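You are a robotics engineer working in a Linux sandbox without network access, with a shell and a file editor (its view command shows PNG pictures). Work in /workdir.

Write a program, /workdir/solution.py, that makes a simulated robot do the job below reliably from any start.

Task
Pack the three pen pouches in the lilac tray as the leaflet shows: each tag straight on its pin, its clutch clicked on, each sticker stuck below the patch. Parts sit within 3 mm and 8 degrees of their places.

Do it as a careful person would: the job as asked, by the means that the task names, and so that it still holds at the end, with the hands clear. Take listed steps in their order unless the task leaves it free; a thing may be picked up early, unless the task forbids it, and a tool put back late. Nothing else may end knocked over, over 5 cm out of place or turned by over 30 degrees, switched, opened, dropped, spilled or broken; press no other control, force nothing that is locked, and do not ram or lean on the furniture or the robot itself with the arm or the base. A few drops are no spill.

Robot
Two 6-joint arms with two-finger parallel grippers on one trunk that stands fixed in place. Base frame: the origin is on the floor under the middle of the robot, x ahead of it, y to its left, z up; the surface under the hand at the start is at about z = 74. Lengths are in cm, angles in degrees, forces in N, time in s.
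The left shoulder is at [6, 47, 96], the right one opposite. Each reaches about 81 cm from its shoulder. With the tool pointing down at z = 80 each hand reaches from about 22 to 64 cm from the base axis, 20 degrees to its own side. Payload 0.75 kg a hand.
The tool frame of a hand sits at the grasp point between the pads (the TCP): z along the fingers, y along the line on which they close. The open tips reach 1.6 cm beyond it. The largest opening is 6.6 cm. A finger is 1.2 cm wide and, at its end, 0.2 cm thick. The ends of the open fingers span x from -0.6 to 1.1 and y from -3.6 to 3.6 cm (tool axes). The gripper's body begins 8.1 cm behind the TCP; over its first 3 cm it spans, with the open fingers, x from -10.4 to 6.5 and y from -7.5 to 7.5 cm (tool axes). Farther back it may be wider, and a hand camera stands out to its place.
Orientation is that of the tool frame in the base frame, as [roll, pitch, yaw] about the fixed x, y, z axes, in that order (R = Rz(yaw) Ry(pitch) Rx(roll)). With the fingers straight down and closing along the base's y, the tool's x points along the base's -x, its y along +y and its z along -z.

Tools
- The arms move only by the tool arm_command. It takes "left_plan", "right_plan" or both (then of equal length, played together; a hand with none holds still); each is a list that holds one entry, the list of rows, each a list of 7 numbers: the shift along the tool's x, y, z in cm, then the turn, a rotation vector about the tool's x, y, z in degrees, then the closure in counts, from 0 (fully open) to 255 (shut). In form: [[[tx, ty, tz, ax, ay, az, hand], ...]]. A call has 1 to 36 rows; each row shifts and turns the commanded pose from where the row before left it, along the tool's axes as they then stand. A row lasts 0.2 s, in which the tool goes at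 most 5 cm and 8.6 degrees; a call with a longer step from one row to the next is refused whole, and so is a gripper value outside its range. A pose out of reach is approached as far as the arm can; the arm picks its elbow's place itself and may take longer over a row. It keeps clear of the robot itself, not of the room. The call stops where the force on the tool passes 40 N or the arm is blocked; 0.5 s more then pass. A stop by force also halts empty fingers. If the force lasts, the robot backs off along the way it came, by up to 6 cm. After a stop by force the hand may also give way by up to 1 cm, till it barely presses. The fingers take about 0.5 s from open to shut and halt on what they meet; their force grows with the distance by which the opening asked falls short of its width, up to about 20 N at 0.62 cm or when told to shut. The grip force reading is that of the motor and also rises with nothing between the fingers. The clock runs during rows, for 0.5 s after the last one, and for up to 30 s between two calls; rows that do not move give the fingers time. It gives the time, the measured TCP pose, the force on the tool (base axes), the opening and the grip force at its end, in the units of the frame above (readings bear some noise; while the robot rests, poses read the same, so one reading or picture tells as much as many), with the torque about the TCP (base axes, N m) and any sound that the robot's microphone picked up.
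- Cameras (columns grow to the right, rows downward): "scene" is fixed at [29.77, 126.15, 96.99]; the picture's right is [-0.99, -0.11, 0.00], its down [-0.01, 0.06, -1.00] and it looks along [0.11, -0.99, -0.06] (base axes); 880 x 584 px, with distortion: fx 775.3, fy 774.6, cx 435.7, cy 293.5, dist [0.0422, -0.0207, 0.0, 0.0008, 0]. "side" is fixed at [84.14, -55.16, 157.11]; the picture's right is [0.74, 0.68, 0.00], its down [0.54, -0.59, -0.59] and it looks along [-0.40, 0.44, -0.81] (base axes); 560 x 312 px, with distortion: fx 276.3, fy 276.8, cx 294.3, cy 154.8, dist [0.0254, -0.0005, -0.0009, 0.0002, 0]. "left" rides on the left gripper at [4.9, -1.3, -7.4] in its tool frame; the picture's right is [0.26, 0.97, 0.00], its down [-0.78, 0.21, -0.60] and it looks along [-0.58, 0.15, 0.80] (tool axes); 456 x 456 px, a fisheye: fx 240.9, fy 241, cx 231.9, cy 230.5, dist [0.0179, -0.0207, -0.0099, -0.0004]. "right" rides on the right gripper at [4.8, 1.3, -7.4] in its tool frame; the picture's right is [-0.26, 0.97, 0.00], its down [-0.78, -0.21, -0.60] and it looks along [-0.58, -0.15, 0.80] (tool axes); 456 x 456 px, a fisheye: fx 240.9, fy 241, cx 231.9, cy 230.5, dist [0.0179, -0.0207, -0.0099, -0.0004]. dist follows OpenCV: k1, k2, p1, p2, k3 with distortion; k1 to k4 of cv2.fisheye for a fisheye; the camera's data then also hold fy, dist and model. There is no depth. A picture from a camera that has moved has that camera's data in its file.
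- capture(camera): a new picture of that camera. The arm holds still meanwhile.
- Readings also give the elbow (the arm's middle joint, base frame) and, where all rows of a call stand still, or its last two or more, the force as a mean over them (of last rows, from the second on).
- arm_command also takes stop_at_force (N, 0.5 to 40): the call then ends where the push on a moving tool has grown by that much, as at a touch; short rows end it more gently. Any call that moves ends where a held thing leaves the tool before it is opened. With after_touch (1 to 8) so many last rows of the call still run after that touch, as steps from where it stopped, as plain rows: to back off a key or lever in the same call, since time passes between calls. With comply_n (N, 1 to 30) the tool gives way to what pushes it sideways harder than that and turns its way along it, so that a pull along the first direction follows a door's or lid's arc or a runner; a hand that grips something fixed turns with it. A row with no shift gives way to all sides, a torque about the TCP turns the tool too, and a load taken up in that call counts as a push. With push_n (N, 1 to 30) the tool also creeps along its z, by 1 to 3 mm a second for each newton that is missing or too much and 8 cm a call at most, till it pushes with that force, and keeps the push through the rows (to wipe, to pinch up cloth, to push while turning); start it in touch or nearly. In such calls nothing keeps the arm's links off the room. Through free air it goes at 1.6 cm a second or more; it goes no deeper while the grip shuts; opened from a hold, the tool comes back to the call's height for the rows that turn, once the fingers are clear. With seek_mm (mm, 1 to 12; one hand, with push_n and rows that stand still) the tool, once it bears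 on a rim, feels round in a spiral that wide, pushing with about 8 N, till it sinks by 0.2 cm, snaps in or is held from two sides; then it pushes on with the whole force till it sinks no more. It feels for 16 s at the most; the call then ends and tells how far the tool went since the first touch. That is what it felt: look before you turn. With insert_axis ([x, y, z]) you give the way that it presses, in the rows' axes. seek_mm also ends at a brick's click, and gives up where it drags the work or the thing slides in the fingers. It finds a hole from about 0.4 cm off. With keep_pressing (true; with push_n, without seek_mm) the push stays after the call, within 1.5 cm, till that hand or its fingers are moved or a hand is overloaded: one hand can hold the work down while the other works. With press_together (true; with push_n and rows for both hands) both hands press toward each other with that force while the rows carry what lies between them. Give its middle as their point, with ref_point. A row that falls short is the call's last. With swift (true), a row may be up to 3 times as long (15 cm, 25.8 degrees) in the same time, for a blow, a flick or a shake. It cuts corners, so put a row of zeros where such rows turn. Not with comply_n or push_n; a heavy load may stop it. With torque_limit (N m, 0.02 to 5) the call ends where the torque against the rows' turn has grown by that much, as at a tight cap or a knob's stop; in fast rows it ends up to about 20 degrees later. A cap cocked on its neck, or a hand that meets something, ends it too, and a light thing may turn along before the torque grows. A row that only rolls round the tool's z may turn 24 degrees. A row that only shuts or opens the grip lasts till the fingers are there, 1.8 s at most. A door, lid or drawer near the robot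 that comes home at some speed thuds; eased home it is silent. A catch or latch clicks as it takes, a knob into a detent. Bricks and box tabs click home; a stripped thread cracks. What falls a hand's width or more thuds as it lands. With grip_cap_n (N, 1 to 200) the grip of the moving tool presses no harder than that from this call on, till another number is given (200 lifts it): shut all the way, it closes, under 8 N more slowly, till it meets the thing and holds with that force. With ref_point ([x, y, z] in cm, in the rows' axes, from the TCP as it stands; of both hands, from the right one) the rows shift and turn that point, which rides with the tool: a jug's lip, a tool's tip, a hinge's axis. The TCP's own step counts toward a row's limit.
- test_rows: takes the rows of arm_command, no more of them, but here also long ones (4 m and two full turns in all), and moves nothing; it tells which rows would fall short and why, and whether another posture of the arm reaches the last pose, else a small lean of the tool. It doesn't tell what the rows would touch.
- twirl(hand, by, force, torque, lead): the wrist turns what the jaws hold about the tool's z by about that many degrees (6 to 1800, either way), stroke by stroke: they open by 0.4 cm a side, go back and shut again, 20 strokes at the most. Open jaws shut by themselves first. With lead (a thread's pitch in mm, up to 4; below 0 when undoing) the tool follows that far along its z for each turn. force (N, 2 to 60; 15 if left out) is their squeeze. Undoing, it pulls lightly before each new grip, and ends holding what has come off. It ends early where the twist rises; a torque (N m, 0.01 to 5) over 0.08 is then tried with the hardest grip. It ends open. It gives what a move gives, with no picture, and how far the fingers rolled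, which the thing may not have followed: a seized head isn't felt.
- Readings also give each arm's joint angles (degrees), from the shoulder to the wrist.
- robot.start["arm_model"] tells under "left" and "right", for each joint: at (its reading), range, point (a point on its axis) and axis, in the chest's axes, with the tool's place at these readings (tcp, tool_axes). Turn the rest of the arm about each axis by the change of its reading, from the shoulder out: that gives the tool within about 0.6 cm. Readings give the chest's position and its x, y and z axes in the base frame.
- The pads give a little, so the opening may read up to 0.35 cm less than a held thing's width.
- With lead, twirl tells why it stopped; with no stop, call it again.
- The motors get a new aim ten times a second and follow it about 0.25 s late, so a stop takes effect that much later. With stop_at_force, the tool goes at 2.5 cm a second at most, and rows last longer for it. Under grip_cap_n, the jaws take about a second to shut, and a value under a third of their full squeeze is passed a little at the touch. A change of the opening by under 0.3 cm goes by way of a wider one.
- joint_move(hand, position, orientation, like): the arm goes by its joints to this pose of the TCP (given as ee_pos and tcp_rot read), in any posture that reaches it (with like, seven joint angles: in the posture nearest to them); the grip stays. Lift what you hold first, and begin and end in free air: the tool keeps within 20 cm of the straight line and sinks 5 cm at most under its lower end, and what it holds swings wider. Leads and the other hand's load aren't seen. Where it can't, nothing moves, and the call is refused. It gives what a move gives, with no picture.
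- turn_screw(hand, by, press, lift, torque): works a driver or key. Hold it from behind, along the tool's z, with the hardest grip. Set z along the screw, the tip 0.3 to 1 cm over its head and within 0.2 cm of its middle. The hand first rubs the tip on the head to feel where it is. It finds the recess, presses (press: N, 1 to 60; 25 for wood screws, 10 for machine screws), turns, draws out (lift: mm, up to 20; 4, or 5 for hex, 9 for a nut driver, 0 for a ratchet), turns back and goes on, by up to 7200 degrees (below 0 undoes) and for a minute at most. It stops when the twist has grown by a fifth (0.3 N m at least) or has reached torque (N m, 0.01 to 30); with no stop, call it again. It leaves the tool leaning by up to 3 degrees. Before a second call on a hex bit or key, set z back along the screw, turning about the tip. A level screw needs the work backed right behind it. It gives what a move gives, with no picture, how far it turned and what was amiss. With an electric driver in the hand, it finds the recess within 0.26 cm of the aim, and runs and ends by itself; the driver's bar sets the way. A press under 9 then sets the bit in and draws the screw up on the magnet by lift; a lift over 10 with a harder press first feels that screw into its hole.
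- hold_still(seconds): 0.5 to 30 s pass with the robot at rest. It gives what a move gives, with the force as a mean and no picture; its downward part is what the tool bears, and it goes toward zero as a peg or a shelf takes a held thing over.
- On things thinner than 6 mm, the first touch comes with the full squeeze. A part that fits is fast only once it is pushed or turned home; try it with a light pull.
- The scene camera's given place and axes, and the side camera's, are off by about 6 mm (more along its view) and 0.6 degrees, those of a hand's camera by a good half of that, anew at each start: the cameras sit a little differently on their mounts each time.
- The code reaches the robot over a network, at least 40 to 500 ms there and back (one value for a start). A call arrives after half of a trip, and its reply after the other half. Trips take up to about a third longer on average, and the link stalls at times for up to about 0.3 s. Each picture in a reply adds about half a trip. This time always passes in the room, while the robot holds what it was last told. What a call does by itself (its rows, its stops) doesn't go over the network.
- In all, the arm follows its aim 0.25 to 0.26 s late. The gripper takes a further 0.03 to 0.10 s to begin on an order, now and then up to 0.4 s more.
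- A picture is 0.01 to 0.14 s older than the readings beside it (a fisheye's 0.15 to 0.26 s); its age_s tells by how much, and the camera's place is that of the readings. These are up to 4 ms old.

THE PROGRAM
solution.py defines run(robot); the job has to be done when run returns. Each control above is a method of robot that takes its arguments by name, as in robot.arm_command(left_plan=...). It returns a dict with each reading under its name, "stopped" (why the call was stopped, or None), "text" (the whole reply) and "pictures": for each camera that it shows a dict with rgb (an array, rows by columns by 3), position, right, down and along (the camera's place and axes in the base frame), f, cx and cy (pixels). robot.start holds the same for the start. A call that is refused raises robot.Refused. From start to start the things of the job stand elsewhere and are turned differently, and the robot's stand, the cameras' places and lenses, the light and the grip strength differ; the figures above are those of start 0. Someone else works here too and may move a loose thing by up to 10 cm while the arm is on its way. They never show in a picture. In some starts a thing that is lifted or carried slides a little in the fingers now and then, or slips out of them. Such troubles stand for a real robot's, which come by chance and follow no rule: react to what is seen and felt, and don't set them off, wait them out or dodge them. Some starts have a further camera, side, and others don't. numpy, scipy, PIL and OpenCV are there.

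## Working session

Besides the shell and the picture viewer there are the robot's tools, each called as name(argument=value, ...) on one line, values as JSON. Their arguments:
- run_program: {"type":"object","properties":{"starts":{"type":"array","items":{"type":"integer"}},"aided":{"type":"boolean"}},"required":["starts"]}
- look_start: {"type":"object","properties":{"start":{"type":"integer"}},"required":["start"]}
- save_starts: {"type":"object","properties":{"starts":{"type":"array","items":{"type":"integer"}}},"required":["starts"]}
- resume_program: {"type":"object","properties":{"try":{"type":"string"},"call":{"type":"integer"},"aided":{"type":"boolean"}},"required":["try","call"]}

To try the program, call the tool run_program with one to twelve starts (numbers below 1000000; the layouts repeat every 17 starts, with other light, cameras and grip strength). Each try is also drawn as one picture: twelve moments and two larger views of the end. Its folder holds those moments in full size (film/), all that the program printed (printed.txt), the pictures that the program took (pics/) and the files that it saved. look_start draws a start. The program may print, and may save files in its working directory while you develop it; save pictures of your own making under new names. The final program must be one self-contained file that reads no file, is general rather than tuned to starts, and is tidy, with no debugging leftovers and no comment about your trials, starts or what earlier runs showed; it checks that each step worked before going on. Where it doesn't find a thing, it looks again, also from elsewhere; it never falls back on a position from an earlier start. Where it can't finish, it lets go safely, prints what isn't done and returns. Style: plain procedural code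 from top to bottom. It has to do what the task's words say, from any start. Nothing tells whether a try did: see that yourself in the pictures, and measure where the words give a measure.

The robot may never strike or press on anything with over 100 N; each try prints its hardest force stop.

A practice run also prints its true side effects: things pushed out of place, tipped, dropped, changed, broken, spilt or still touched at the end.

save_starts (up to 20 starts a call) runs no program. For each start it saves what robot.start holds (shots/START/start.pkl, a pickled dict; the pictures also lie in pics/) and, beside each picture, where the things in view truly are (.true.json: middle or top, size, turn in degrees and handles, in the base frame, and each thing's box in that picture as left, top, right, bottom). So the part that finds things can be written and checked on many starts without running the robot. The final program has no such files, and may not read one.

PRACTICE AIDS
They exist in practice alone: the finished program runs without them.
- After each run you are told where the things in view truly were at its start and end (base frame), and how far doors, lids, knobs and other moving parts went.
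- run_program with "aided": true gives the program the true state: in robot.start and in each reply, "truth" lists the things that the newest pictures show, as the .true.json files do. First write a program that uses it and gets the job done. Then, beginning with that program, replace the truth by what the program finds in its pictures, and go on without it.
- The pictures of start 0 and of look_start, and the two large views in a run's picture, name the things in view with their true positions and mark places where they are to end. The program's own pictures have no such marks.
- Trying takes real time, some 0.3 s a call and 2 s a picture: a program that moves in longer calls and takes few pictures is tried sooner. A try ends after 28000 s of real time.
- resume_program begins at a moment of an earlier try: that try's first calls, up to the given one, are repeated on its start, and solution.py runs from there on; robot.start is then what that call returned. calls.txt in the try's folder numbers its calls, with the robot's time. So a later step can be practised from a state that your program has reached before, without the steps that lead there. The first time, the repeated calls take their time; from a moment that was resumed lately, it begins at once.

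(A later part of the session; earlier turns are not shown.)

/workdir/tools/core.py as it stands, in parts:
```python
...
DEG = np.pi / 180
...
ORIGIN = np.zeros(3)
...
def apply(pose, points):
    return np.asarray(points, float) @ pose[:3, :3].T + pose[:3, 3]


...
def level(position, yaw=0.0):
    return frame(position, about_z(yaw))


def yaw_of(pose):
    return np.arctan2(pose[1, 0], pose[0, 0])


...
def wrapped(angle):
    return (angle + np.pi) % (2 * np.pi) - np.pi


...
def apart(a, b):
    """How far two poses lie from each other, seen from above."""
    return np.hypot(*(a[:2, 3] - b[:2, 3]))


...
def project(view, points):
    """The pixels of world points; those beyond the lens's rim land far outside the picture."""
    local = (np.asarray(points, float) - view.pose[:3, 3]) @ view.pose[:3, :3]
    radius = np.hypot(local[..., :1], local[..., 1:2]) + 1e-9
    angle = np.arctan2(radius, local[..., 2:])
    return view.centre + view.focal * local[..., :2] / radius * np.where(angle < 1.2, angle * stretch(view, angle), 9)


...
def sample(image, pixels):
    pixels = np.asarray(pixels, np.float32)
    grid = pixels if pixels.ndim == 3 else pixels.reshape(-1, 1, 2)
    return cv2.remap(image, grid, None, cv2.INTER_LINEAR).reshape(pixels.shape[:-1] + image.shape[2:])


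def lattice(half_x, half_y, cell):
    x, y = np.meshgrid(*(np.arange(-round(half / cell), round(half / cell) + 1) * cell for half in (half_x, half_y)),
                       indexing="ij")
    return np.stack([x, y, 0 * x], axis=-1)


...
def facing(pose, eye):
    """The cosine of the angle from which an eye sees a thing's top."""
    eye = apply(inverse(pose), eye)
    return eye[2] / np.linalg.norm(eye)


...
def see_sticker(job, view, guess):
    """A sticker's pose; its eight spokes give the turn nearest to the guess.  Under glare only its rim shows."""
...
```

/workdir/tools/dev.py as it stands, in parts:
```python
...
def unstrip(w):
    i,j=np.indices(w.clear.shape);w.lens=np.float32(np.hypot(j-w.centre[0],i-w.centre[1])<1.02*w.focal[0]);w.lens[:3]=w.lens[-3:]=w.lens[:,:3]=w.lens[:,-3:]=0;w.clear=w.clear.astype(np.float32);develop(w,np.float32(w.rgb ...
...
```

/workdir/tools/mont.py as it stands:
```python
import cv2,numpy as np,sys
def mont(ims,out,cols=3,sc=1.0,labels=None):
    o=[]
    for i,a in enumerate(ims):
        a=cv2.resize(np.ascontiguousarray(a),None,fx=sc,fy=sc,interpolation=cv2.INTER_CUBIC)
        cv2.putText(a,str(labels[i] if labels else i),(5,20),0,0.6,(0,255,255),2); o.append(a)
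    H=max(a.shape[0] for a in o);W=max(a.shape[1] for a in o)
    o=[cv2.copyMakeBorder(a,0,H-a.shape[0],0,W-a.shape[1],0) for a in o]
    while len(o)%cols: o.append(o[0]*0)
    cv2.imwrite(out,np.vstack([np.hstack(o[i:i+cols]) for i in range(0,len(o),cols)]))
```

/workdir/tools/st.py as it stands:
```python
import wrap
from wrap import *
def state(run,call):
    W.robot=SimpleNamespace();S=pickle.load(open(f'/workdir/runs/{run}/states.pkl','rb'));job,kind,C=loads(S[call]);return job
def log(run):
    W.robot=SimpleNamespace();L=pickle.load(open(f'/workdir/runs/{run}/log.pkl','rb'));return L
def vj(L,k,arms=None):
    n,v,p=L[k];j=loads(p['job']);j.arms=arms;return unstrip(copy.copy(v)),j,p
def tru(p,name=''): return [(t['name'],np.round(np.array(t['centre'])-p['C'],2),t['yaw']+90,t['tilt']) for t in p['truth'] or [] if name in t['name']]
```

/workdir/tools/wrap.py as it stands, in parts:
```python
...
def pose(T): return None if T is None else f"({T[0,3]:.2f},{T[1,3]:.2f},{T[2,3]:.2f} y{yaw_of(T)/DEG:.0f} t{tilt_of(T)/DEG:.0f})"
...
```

```bash
cd /workdir && awk '$1>=129 && $1<=178' runs/065_start20031/trace.txt | cut -c1-200; awk '$1>=333 && $1<=376' runs/065_start20033/trace.txt | cut -c1-200; cd tools; python - <<'E'
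from st import *
from show import *
o=[];lab=[]
L=log('065_start20031')
for k in (35,36,37,38,41,45):
    v,j,p=vj(L,k);print(k,L[k][0],tru(p,'hang tag'))
    o.append(cv2.resize(np.uint8(np.clip(v.rgb,0,255)),(456,456)));lab.append(f'{k} {L[k][0]}')
L=log('065_start20033')
best=[]
for k in range(60,len(L)):
    p=L[k][2];s=[t for t in tru(p,'sticker') if t[1][0]>10]
    if s: 
        v=unstrip(copy.copy(L[k][1]));px=project(v,s[0][1])
        if sample(v.clear,px)>.9: best.append((np.linalg.norm(v.pose[:3,3]-s[0][1]),k,px,s[0]))
best.sort(key=lambda b:b[0]);print(best[:3])
for d,k,px,s in best[:2]:
    v=unstrip(copy.copy(L[k][1]));x,y=np.int32(np.clip(px,76,380));o.append(cv2.resize(np.uint8(np.clip(v.rgb,0,255))[y-76:y+76,x-76:x+76],(456,456),interpolation=cv2.INTER_CUBIC));lab.append(f'20033 {k}')
mont(o,'/workdir/v/a.png',4,.85,lab)
E
cat show.py | head -40
```

```text
129  tray (-0.02,0.01,-0.04 y-0 t0)
129  CHECK v35 pouch black True (0.10,0.00,0.03 y-0 t0) T(0.1,8.0,0.9 y0 t0)
129 MOVE review none
129 MOVE tag right 7 (5.88,-19.05,-0.16 y-0 t0) y51p45 > black y51p45
132  seen v36 True (5.85,-18.99,-0.26 y2 t0) T(5.8,-19.0,-0.3 y2 t0)
136  home True [-0.03  0.07  0.16] 3c drag 5.0
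138  reached True [-0.18 -0.05 -0.01] F 0.6
141  picked (0.11,0.14,0.06 y-0 t0) 5.77
142   !! stopped in row 8 (right hand): the held thing left the tool; the commanded  None ['travel', 'go', 'follow']
145  FORGET tag
147 search t(-1,-19) t(-7,-19) t(6,-24)
147 MOVE tag right 9 (5.76,-23.56,-1.30 y73 t0) y124p45 > black y51p45
149  seen v38 True (5.76,-23.61,-1.49 y77 t0) T(5.8,-23.6,-1.5 y-103 t180)
153  home True [-0.1   0.04  0.22] 3c drag 4.4
159  reached True [ 0.03 -0.03  0.14] F 2.8
162  picked (0.03,0.04,-0.14 y-0 t0) 5.78
164  held v39 (0.07,0.06,0.06 y-1 t0) (2.98,8.19,4.77 y-1 t0) T(3.0,8.2,4.7 y179 t179)
164  patch (0.10,7.99,2.00 y-0 t0)
168  home True [ 0.03  0.01 -0.15] 3c drag 3.5
174  held v40 (-0.02,-0.03,0.03 y0 t0) (5.10,7.88,2.11 y-0 t0) T(5.1,7.9,2.1 y-180 t180)
174  lowered True [ 0.1  -0.06 -0.03] [-2.16 -3.28  4.08]
178  patch (-0.08,7.98,1.98 y-1 t0)
178  CHECK v41 tag black True (0.12,0.05,-0.03 y1 t0) T(4.9,7.9,2.1 y-180 t180)
178 MOVE tag right 3 (-0.78,-19.05,-0.18 y-6 t0) y45p25 > blue y50p25
333  patch (-0.11,7.97,1.99 y-0 t0)
333  CHECK v59 tag black True (0.04,-0.05,-0.05 y1 t0) T(4.8,7.8,2.1 y1 t0)
333 MOVE sticker right 1 (5.80,-33.61,-0.33 y-0 t0) y-0p5 > black y-0p5
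336  seen v60 True (5.76,-33.55,-0.10 y0 t0) T(5.8,-33.6,-0.2 y0 t0)
339  home True [-0.01  0.07  0.05] 2c drag 3.3
343  reached True [0.08 0.05 0.02] F 0.2
345  picked (-0.04,0.00,0.04 y0 t0) 3.25
346   !! stopped in row 8 (right hand): the held thing left the tool; the commanded  thud ['travel', 'go', 'follow']
349  FORGET sticker
375 search s(-1,-34) s(-7,-34)
375 MOVE sticker right 1 (-0.82,-33.56,-0.18 y-0 t0) y-0p5 > black y-0p5
35 check [('small hang tag', array([ -7.4, -19. ,  -0.3]), 3.0, 0), ('small hang tag', array([ -0.8, -19. ,  -0.3]), -4.0, 0), ('small hang tag', array([  5.8, -19. ,  -0.3]), 2.0, 0)]
36 find_again [('small hang tag', array([ -7.4, -19. ,  -0.3]), 3.0, 0), ('small hang tag', array([ -0.8, -19. ,  -0.3]), -4.0, 0), ('small hang tag', array([  5.8, -19. ,  -0.3]), 2.0, 0)]
37 search [('small hang tag', array([ -7.4, -19. ,  -0.3]), 3.0, 0), ('small hang tag', array([ -0.8, -19. ,  -0.3]), -4.0, 0), ('small hang tag', array([  5.8, -23.6,  -1.5]), 257.0, 180)]
38 find_again [('small hang tag', array([ -7.4, -19. ,  -0.3]), 3.0, 0), ('small hang tag', array([ -0.8, -19. ,  -0.3]), -4.0, 0), ('small hang tag', array([  5.8, -23.6,  -1.5]), 257.0, 180)]
41 check [('small hang tag', array([ -7.4, -19. ,  -0.3]), 3.0, 0), ('small hang tag', array([ -0.8, -19. ,  -0.3]), -4.0, 0), ('small hang tag', array([4.9, 7.9, 2.1]), 180.0, 180)]
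45 check [('small hang tag', array([ -7.4, -19. ,  -0.3]), 3.0, 0), ('small hang tag', array([ 5. , -0.1,  2.1]), 3.0, 0), ('small hang tag', array([4.9, 7.9, 2.1]), 180.0, 180)]
[(np.float64(25.84392504846408), 196, array([295.85, 183.51]), ('domed sticker', array([ 17.6, -17.9,  -2.4]), 196.0, 180)), (np.float64(25.8633355902343), 160, array([292.44, 179.62]), ('domed sticker', array([ 17.6, -17.9,  -2.4]), 196.0, 180)), (np.float64(25.87130144256771), 119, array([292.49, 181.03]), ('domed sticker', array([ 17.6, -17.9,  -2.4]), 196.0, 180))]
import sys;sys.path.insert(0,'/workdir/tools')
from core import *
from mont import mont
def draw(view,items,sc=2,gamma=0.7,crop=None):
    """items: (pose,edges or points,colour[,good])"""
    im=(255*(view.rgb/255)**gamma).astype(np.uint8)[...,::-1]
    im=cv2.resize(im,None,fx=sc,fy=sc,interpolation=cv2.INTER_CUBIC)
    for it in items:
        uv=(project(view,apply(it[0],np.asarray(it[1])[:,:3]))+0.5)*sc-0.5
        for k,p in enumerate(uv):
            c=it[2] if len(it)<4 or it[3][k] else (0,0,255)
            if abs(p).max()<5000: cv2.circle(im,(int(p[0]*16),int(p[1]*16)),14,c,-1,cv2.LINE_AA,4)
    if crop is not None:
        c,r=crop;c=np.clip(np.round(np.array(c)*sc).astype(int),r*sc,(456-r)*sc);im=im[c[1]-r*sc:c[1]+r*sc,c[0]-r*sc:c[0]+r*sc]
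    return np.ascontiguousarray(im[::-1,::-1])
def flat(view,pose,hx,hy,cell,gamma=0.8):
    P=apply(pose,lattice(hx,hy,cell));uv=project(view,P).astype(np.float32)
    a=np.clip(cv2.remap(view.rgb,uv,None,cv2.INTER_CUBIC),0,255)
    return np.ascontiguousarray((255*(a/255)**gamma).astype(np.uint8)[::-1,::-1,::-1])
class Fake:
    def __init__(s,start): s.start=start
```

View /workdir/v/a.png

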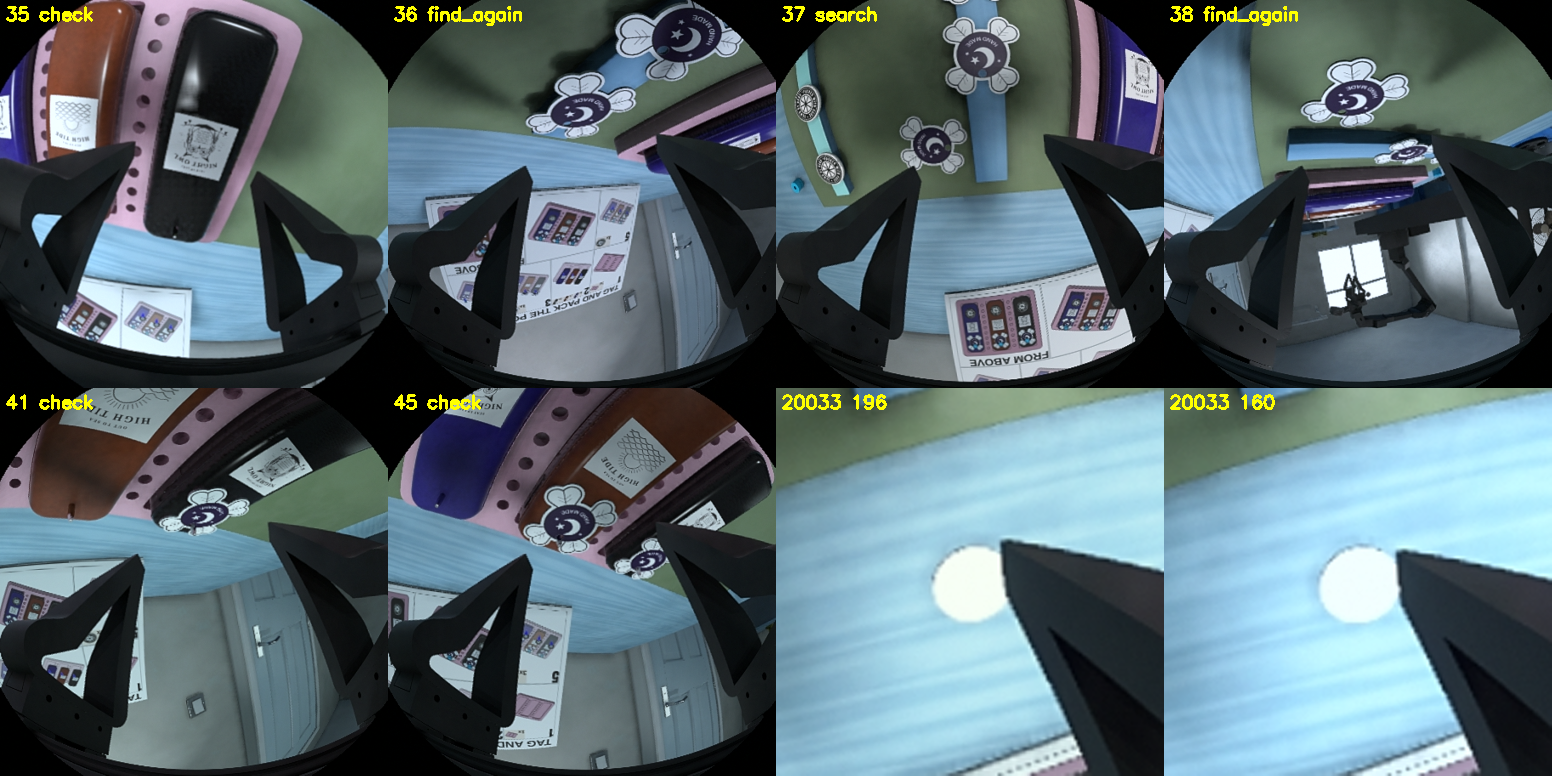

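```bash
cd /workdir/tools; cat > t65.py <<'E'
"""flattened close views of stickers, in their true frame"""
from st import *
from show import *
import glob,os,sys
from multiprocessing import Pool
def one(run):
    L=log(run);out=[]
    for k,(n,v,p) in enumerate(L):
        if n not in('find_again','check','deliver','lies_true','search') or not p.get('truth'): continue
        S=[t for t in tru(p,'sticker') if t[3]<10 and np.linalg.norm(t[1]-v.pose[:3,3])<(21 if n!='search' else 24)]
        if not S: continue
        v=unstrip(copy.copy(v))
        for t in S:
            g=level(t[1]+(0,0,.15),t[2]*DEG)
            if sample(v.clear,project(v,g[:3,3]))<.9: continue
            P=see_sticker(None,v,g)
            if P is None or apart(P,g)>1: continue
            P=P@level(ORIGIN,wrapped(t[2]*DEG-yaw_of(P)))
            pl=apply(P,lattice(1.8,1.8,.03));uv=project(v,pl).astype(np.float32)
            out.append((run,k,n,float(np.linalg.norm(P[:3,3]-v.pose[:3,3])),cv2.remap(v.grey,uv,None,cv2.INTER_CUBIC).astype(np.float16),sample(v.clear,uv)>.9,facing(P,v.pose[:3,3]),t[2]))
    return out
if __name__=='__main__':
    runs=[os.path.basename(os.path.dirname(f)) for f in sorted(glob.glob('/workdir/runs/*/log.pkl')) if os.path.basename(os.path.dirname(f))[:3]>=sys.argv[1]]
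    with Pool(2) as P: R=sum(P.map(one,runs),[])
    pickle.dump(R,open('/workdir/v/stickers.pkl','wb'));print(len(R))
E
time python t65.py 063; python - <<'E'
from st import *
from show import *
R=pickle.load(open('/workdir/v/stickers.pkl','rb'))
def im(a): 
    a=np.clip(a.astype(float),0,None)**(1/1.9);a=a/np.percentile(a,99)*255
    return cv2.cvtColor(cv2.resize(np.uint8(np.clip(a,0,255))[::-1,::-1],(363,363),interpolation=cv2.INTER_CUBIC),cv2.COLOR_GRAY2BGR)
near=[r for r in R if r[3]<12 and r[5].mean()>.9]
print(len(near),sorted({round(r[7]) for r in R}))
A=np.array([r[4].astype(float)/np.percentile(r[4].astype(float),90) for r in near])
F=[r for r in R if r[2]=='find_again' and r[3]<15]
o=[im(np.median(A,0))]+[im(r[4]) for r in near[::len(near)//3][:3]]+[im(r[4]) for r in F[::len(F)//4][:4]]
mont(o,'/workdir/v/a.png',4,1,['median']+['']*7)
E
```

```text
1269
93 [-9, -7, -6, -5, -4, -3, -2, -1, 0, 1, 2, 4, 5, 6, 13]
real	0m15.889s
user	0m25.324s
sys	0m2.590s
```

View /workdir/v/a.png

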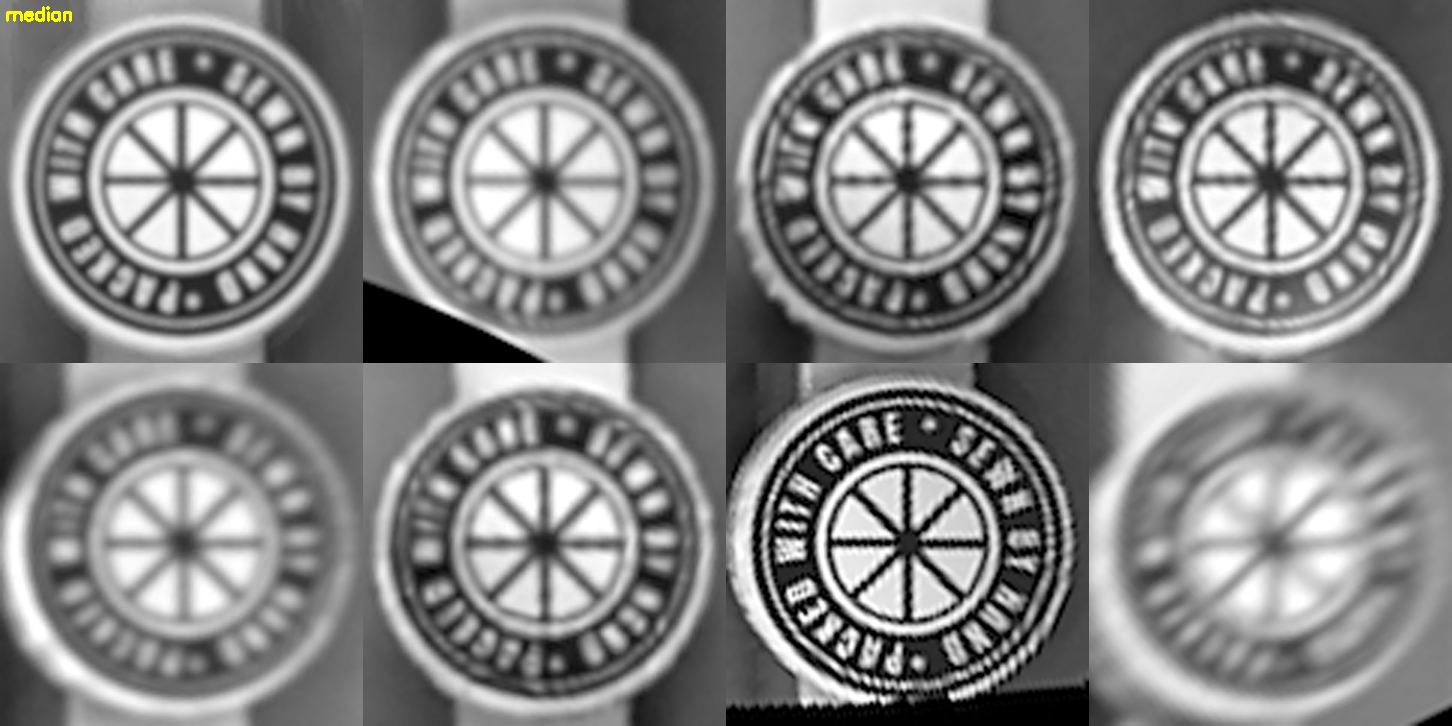

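```bash
cd /workdir/tools; cat ../src/45_edges.py | sed -n 1,140p; cat > t66.py <<'E'
from st import *
R=pickle.load(open('/workdir/v/stickers.pkl','rb'))
ang=np.arange(360)*DEG
def prof(r,radii=np.linspace(1.04,1.28,5)):
    xy=np.multiply.outer(radii,np.stack([np.cos(ang),np.sin(ang)],1));uv=np.float32(xy[...,::-1]/.03+60)
    return np.log(np.maximum(cv2.remap(r[4].astype(np.float32),uv,None,cv2.INTER_LINEAR),0)+5).mean(0),cv2.remap(np.float32(r[5]),uv,None,cv2.INTER_LINEAR).min(0)>.9
P=[prof(r) for r in R]
from scipy.ndimage import gaussian_filter1d as G
near=[p[0]-p[0].mean() for p,r in zip(P,R) if r[3]<13 and p[1].all()]
m=np.mean(near,0);m=m-G(m,25,mode='wrap')
if __name__=='__main__':
    print(len(near));print(np.round(G(m,2,mode='wrap')[::3]*100).astype(int).reshape(-1,15))
E
python t66.py
```

```text
# ---------------------------------------------------------------- fitting outlines

def outline(corners, spacing, sign=1):
    """Rows of point and direction along a closed line; the side to the left is the brighter for sign 1."""
    corners = np.asarray(corners, float)
    loop = np.vstack([corners, corners[:1]])
    length = np.r_[0, np.cumsum(np.linalg.norm(np.diff(loop, axis=0), axis=1))]
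    count = max(8, round(length[-1] / spacing))
    marks = (np.arange(count) + 0.5) * length[-1] / count
    behind, points, ahead = (np.stack([np.interp(marks + lead, length, column) for column in loop.T], axis=1)
                             for lead in (-0.02, 0, 0.02))
    return np.hstack([points, sign * (ahead - behind) / np.linalg.norm(ahead - behind, axis=1, keepdims=True)])


def circle(x, y, z, radius):
    angles = np.linspace(0, 2 * np.pi, 72, endpoint=False)
    return np.stack([x + radius * np.cos(angles), y + radius * np.sin(angles), z + 0 * angles], axis=1)


def oblong(x, y, z, half_x, half_y, radius):
    """A rectangle with round corners, counter-clockwise."""
    points = circle(0, 0, 0, radius)
    signs = np.repeat([(1, 1, 0), (-1, 1, 0), (-1, -1, 0), (1, -1, 0)], 18, axis=0)
    return points + signs * (half_x - radius, half_y - radius, 0) + (x, y, z)


def find_edges(view, image, pose, edges, reach, least):
    """For each model edge: the nearest fitting step in the image, its normal, and whether there is one."""
    points = apply(pose, edges[:, :3])
    pixels = project(view, points)
    along = project(view, points + 0.01 * edges[:, 3:] @ pose[:3, :3].T) - pixels
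    normals = np.stack([along[:, 1], -along[:, 0]], axis=1) / (np.linalg.norm(along, axis=1, keepdims=True) + 1e-12)
    steps = np.arange(-reach - 1.5, reach + 1.51, 0.5)
    profile = sample(image, pixels[:, None] + steps[:, None] * normals[:, None])
    rise, steps = profile[:, 4:] - profile[:, :-4], steps[2:-2]
    peaks = (rise[:, 1:-1] >= rise[:, :-2]) & (rise[:, 1:-1] > rise[:, 2:])
    best = np.argmax(rise[:, 1:-1] * peaks * np.exp(-0.7 * (steps[1:-1] / reach) ** 2), axis=1)
    rows = np.arange(len(edges))
    before, top, after = (rise[rows, best + k] for k in range(3))
    offsets = steps[best + 1] + np.clip(0.25 * (after - before) / np.maximum(2 * top - before - after, 1e-6), -0.25, 0.25)
    targets = pixels + offsets[:, None] * normals
    visible = sample(view.clear, pixels) > 0.9
    return targets, normals, visible & peaks[rows, best] & (top > least), visible


def fit_outline(view, image, pose, edges, spread, reaches=(6, 3, 2), least=10):
    """Lay a model's edges on those of an image.

    spread says how far the pose may be off along and about its own axes.  The answer holds the pose,
    its covariance, the share of edges in view, the share of those found in place and their mean miss.
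    """
    spread, six = np.asarray(spread, float) + 1e-6, np.zeros(6)
    for reach in reaches:
        targets, normals, found, visible = find_edges(view, image, pose @ twist(six), edges, reach, least)
        for softness in (reach / 2, reach / 3, reach / 5):
            misses = [np.sum((project(view, apply(pose @ twist(six + step), edges[:, :3])) - targets) * normals, axis=1)
                      for step in np.vstack([np.zeros(6), np.eye(6) * 1e-4])]
            slope = (np.array(misses[1:]) - misses[0]).T / 1e-4
            weights = found / (1 + (misses[0] / softness) ** 2) ** 2 / 0.5 ** 2
            covariance = np.linalg.inv((slope.T * weights) @ slope + np.diag(spread ** -2))
            six -= covariance @ ((slope.T * weights) @ misses[0] + six / spread ** 2)
    good = found & (np.abs(misses[0]) < 0.9)
    return SimpleNamespace(pose=pose @ twist(six), covariance=covariance, seen=visible.mean(),
                           share=good.sum() / max(visible.sum(), 1), good=good, visible=visible,
                           miss=np.where(found, np.minimum(np.abs(misses[0]), 2), 2)[visible].sum() / max(visible.sum(), 1))


def seek_outline(view, image, pose, edges, reach, yaws=(0,), cell=0.06, step=20):
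    """Slide a flat model over the x-y plane of a pose: the best poses first, each with its share of edges."""
    rim = int(np.abs(edges[:, :2]).max() * 1.42 / cell) + 1
    half = np.round(np.broadcast_to(reach, 2) / cell).astype(int)
    pixels = project(view, apply(pose, lattice(*(half + rim) * cell, cell)))
    slopes = np.array(np.gradient(blurred(sample(image, pixels), 1.2))) * 3 * (sample(view.clear, pixels) > 0.9)
    slopes /= np.hypot(step, np.hypot(*slopes))
    scores = []
    for yaw in yaws:
        kernels = np.zeros((2, 2 * rim + 1, 2 * rim + 1), np.float32)
        i, j, _ = np.round(edges[:, :3] @ about_z(yaw).T / cell).astype(int).T + rim
        for kernel, normal in zip(kernels, (edges[:, 3:] @ about_z(yaw + np.pi / 2).T).T):
            np.add.at(kernel, (i, j), normal / len(edges))
        scores.append(sum(cv2.matchTemplate(np.float32(slope), kernel, cv2.TM_CCORR) for slope, kernel in zip(slopes, kernels)))
    best = np.max(scores, axis=0)
    peaks = np.argwhere((best == cv2.dilate(best, np.ones((rim, rim)))) & (best > 0.1))
    found = [(best[i, j], pose @ level([*(np.array([i, j]) - half) * cell, 0], yaws[np.argmax([s[i, j] for s in scores])]))
             for i, j in peaks]
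    return sorted(found, key=lambda each: -each[0])


def silhouette(view, pose, hull, spacing, sign=1):
    """The outline of a convex body as this view sees it; the body is the brighter side for sign 1."""
    local = apply(inverse(view.pose) @ pose, hull)
    order = cv2.convexHull(np.float32(local[:, :2] / np.maximum(local[:, 2:], 0.5)), clockwise=True, returnPoints=False)
    return outline(hull[order[:, 0]], spacing, sign)


519
[[ -85  -29   46   54   12   35   73   45  -10   17   62   36  -17    6   49]
 [  26  -53 -105  -75    8   60   43  -19  -23   17   -1  -11    4  -18    6]
 [  61   76   47  -31  -99 -107  -57   23   57   21  -37  -10   38    7  -21]
 [  32   54    1  -29   21   43   -4  -29   32   59    2  -47    0   49   15]
 [ -50  -40  -25  -59  -91  -94  -53   29   72   41  -14   21   73   54  -18]
 [ -18   48   55   -1   -3   50   58    0  -80 -109  -76    2   38   -9  -31]
 [  32   69   28  -58 -103  -65   22   70   43  -29  -24   47   82   70   10]
 [ -44    0   50   23    2   49   60   -3  -73  -90  -63  -24  -24  -62  -91]]
```

```bash
cd /workdir/tools; python - <<'E'
from t66 import *
def scores(p,gaps,width):
    light,valid=p
    t=np.exp(-((np.arange(360)[:,None]-np.array(gaps)+180)%360-180)**2/2/width**2).sum(1)
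    t=t-G(t,12,mode='wrap')
    light=(light-G(light*valid,12,mode='wrap')/(G(valid*1.,12,mode='wrap')+1e-6))*valid
    return np.array([-light@np.roll(t,45*k) for k in range(8)])/(np.linalg.norm(light)*np.linalg.norm(t)+1e-9)
def simple(p,gaps,width):
    light,valid=p
    light=(light-np.median(light[valid]) if valid.any() else light*0)*valid
    idx=(np.array(gaps)[:,None]+np.arange(-width,width+1)).ravel()
    return np.array([-light[(idx+45*k)%360].mean() for k in range(8)])/(light.std()+1e-9)
gaps=(51,103,181,193,252,282,342,357)
for name,f,w in(('hp',scores,3),('simple',simple,2),('simple',simple,3)):
    S=np.array([f(p,gaps,w) for p in P]);M=S[:,0]-S[:,1:].max(1)
    print(name,w)
    for n in('find_again','check','deliver','lies_true','search'):
        s=np.array([r[2]==n for r in R]);print('  ',n,s.sum(),'margin',np.percentile(M[s],[0,1,5,25,50]).round(2),'wrong best',np.percentile(S[s,1:].max(1),[50,99,100]).round(2),'right',np.percentile(S[s,0],[1,5,25,50]).round(2))
E
```

```text
hp 3
   find_again 269 margin [-0.18  0.14  0.3   0.4   0.47] wrong best [0.19 0.29 0.37] right [0.28 0.47 0.58 0.66]
   check 546 margin [0.2  0.22 0.3  0.41 0.47] wrong best [0.2  0.32 0.35] right [0.44 0.51 0.6  0.66]
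   deliver 141 margin [0.09 0.25 0.34 0.4  0.45] wrong best [0.17 0.31 0.35] right [0.48 0.5  0.55 0.61]
   lies_true 196 margin [0.25 0.27 0.3  0.38 0.42] wrong best [0.18 0.31 0.34] right [0.46 0.5  0.56 0.61]
   search 117 margin [-0.32 -0.24 -0.1   0.41  0.51] wrong best [0.18 0.3  0.33] right [-0.04  0.1   0.62  0.69]
simple 2
   find_again 269 margin [-0.47  0.23  0.64  0.98  1.17] wrong best [0.61 0.9  1.  ] right [0.72 1.15 1.56 1.77]
   check 546 margin [0.1  0.23 0.48 0.91 1.14] wrong best [0.64 0.88 1.13] right [0.53 0.99 1.48 1.77]
   deliver 141 margin [0.09 0.56 0.79 0.91 1.04] wrong best [0.45 0.85 1.09] right [1.12 1.19 1.34 1.5 ]
   lies_true 196 margin [0.54 0.59 0.66 0.88 1.01] wrong best [0.52 1.02 1.11] right [1.17 1.24 1.43 1.58]
   search 117 margin [-0.8  -0.56 -0.19  0.85  1.13] wrong best [0.67 1.01 1.07] right [0.05 0.42 1.42 1.84]
simple 3
   find_again 269 margin [-0.47  0.23  0.63  0.93  1.08] wrong best [0.57 0.83 0.92] right [0.71 1.16 1.48 1.64]
   check 546 margin [0.08 0.19 0.45 0.85 1.06] wrong best [0.6  0.83 1.05] right [0.49 0.92 1.4  1.65]
   deliver 141 margin [0.13 0.53 0.76 0.88 0.98] wrong best [0.43 0.78 1.02] right [1.09 1.15 1.27 1.4 ]
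   lies_true 196 margin [0.49 0.54 0.61 0.82 0.94] wrong best [0.49 0.93 1.01] right [1.14 1.18 1.33 1.46]
   search 117 margin [-0.76 -0.61 -0.15  0.78  1.08] wrong best [0.64 0.98 1.02] right [0.01 0.41 1.34 1.73]
```

```bash
cd /workdir && ls && wc -l src/*.py
```

```text
pics
runs
shots
solution.py
solution_062.py
src
src_056
src_061
start0
tools
v
   21 src/00_head.py
   86 src/10_frames.py
  137 src/20_arm.py
  137 src/30_motion.py
   87 src/40_camera.py
   95 src/45_edges.py
   54 src/48_fingers.py
  168 src/49_room.py
  109 src/50_tray.py
  323 src/60_things.py
   61 src/70_kinds.py
  169 src/75_scene.py
  179 src/80_plan.py
  357 src/85_handle.py
 1983 total
```

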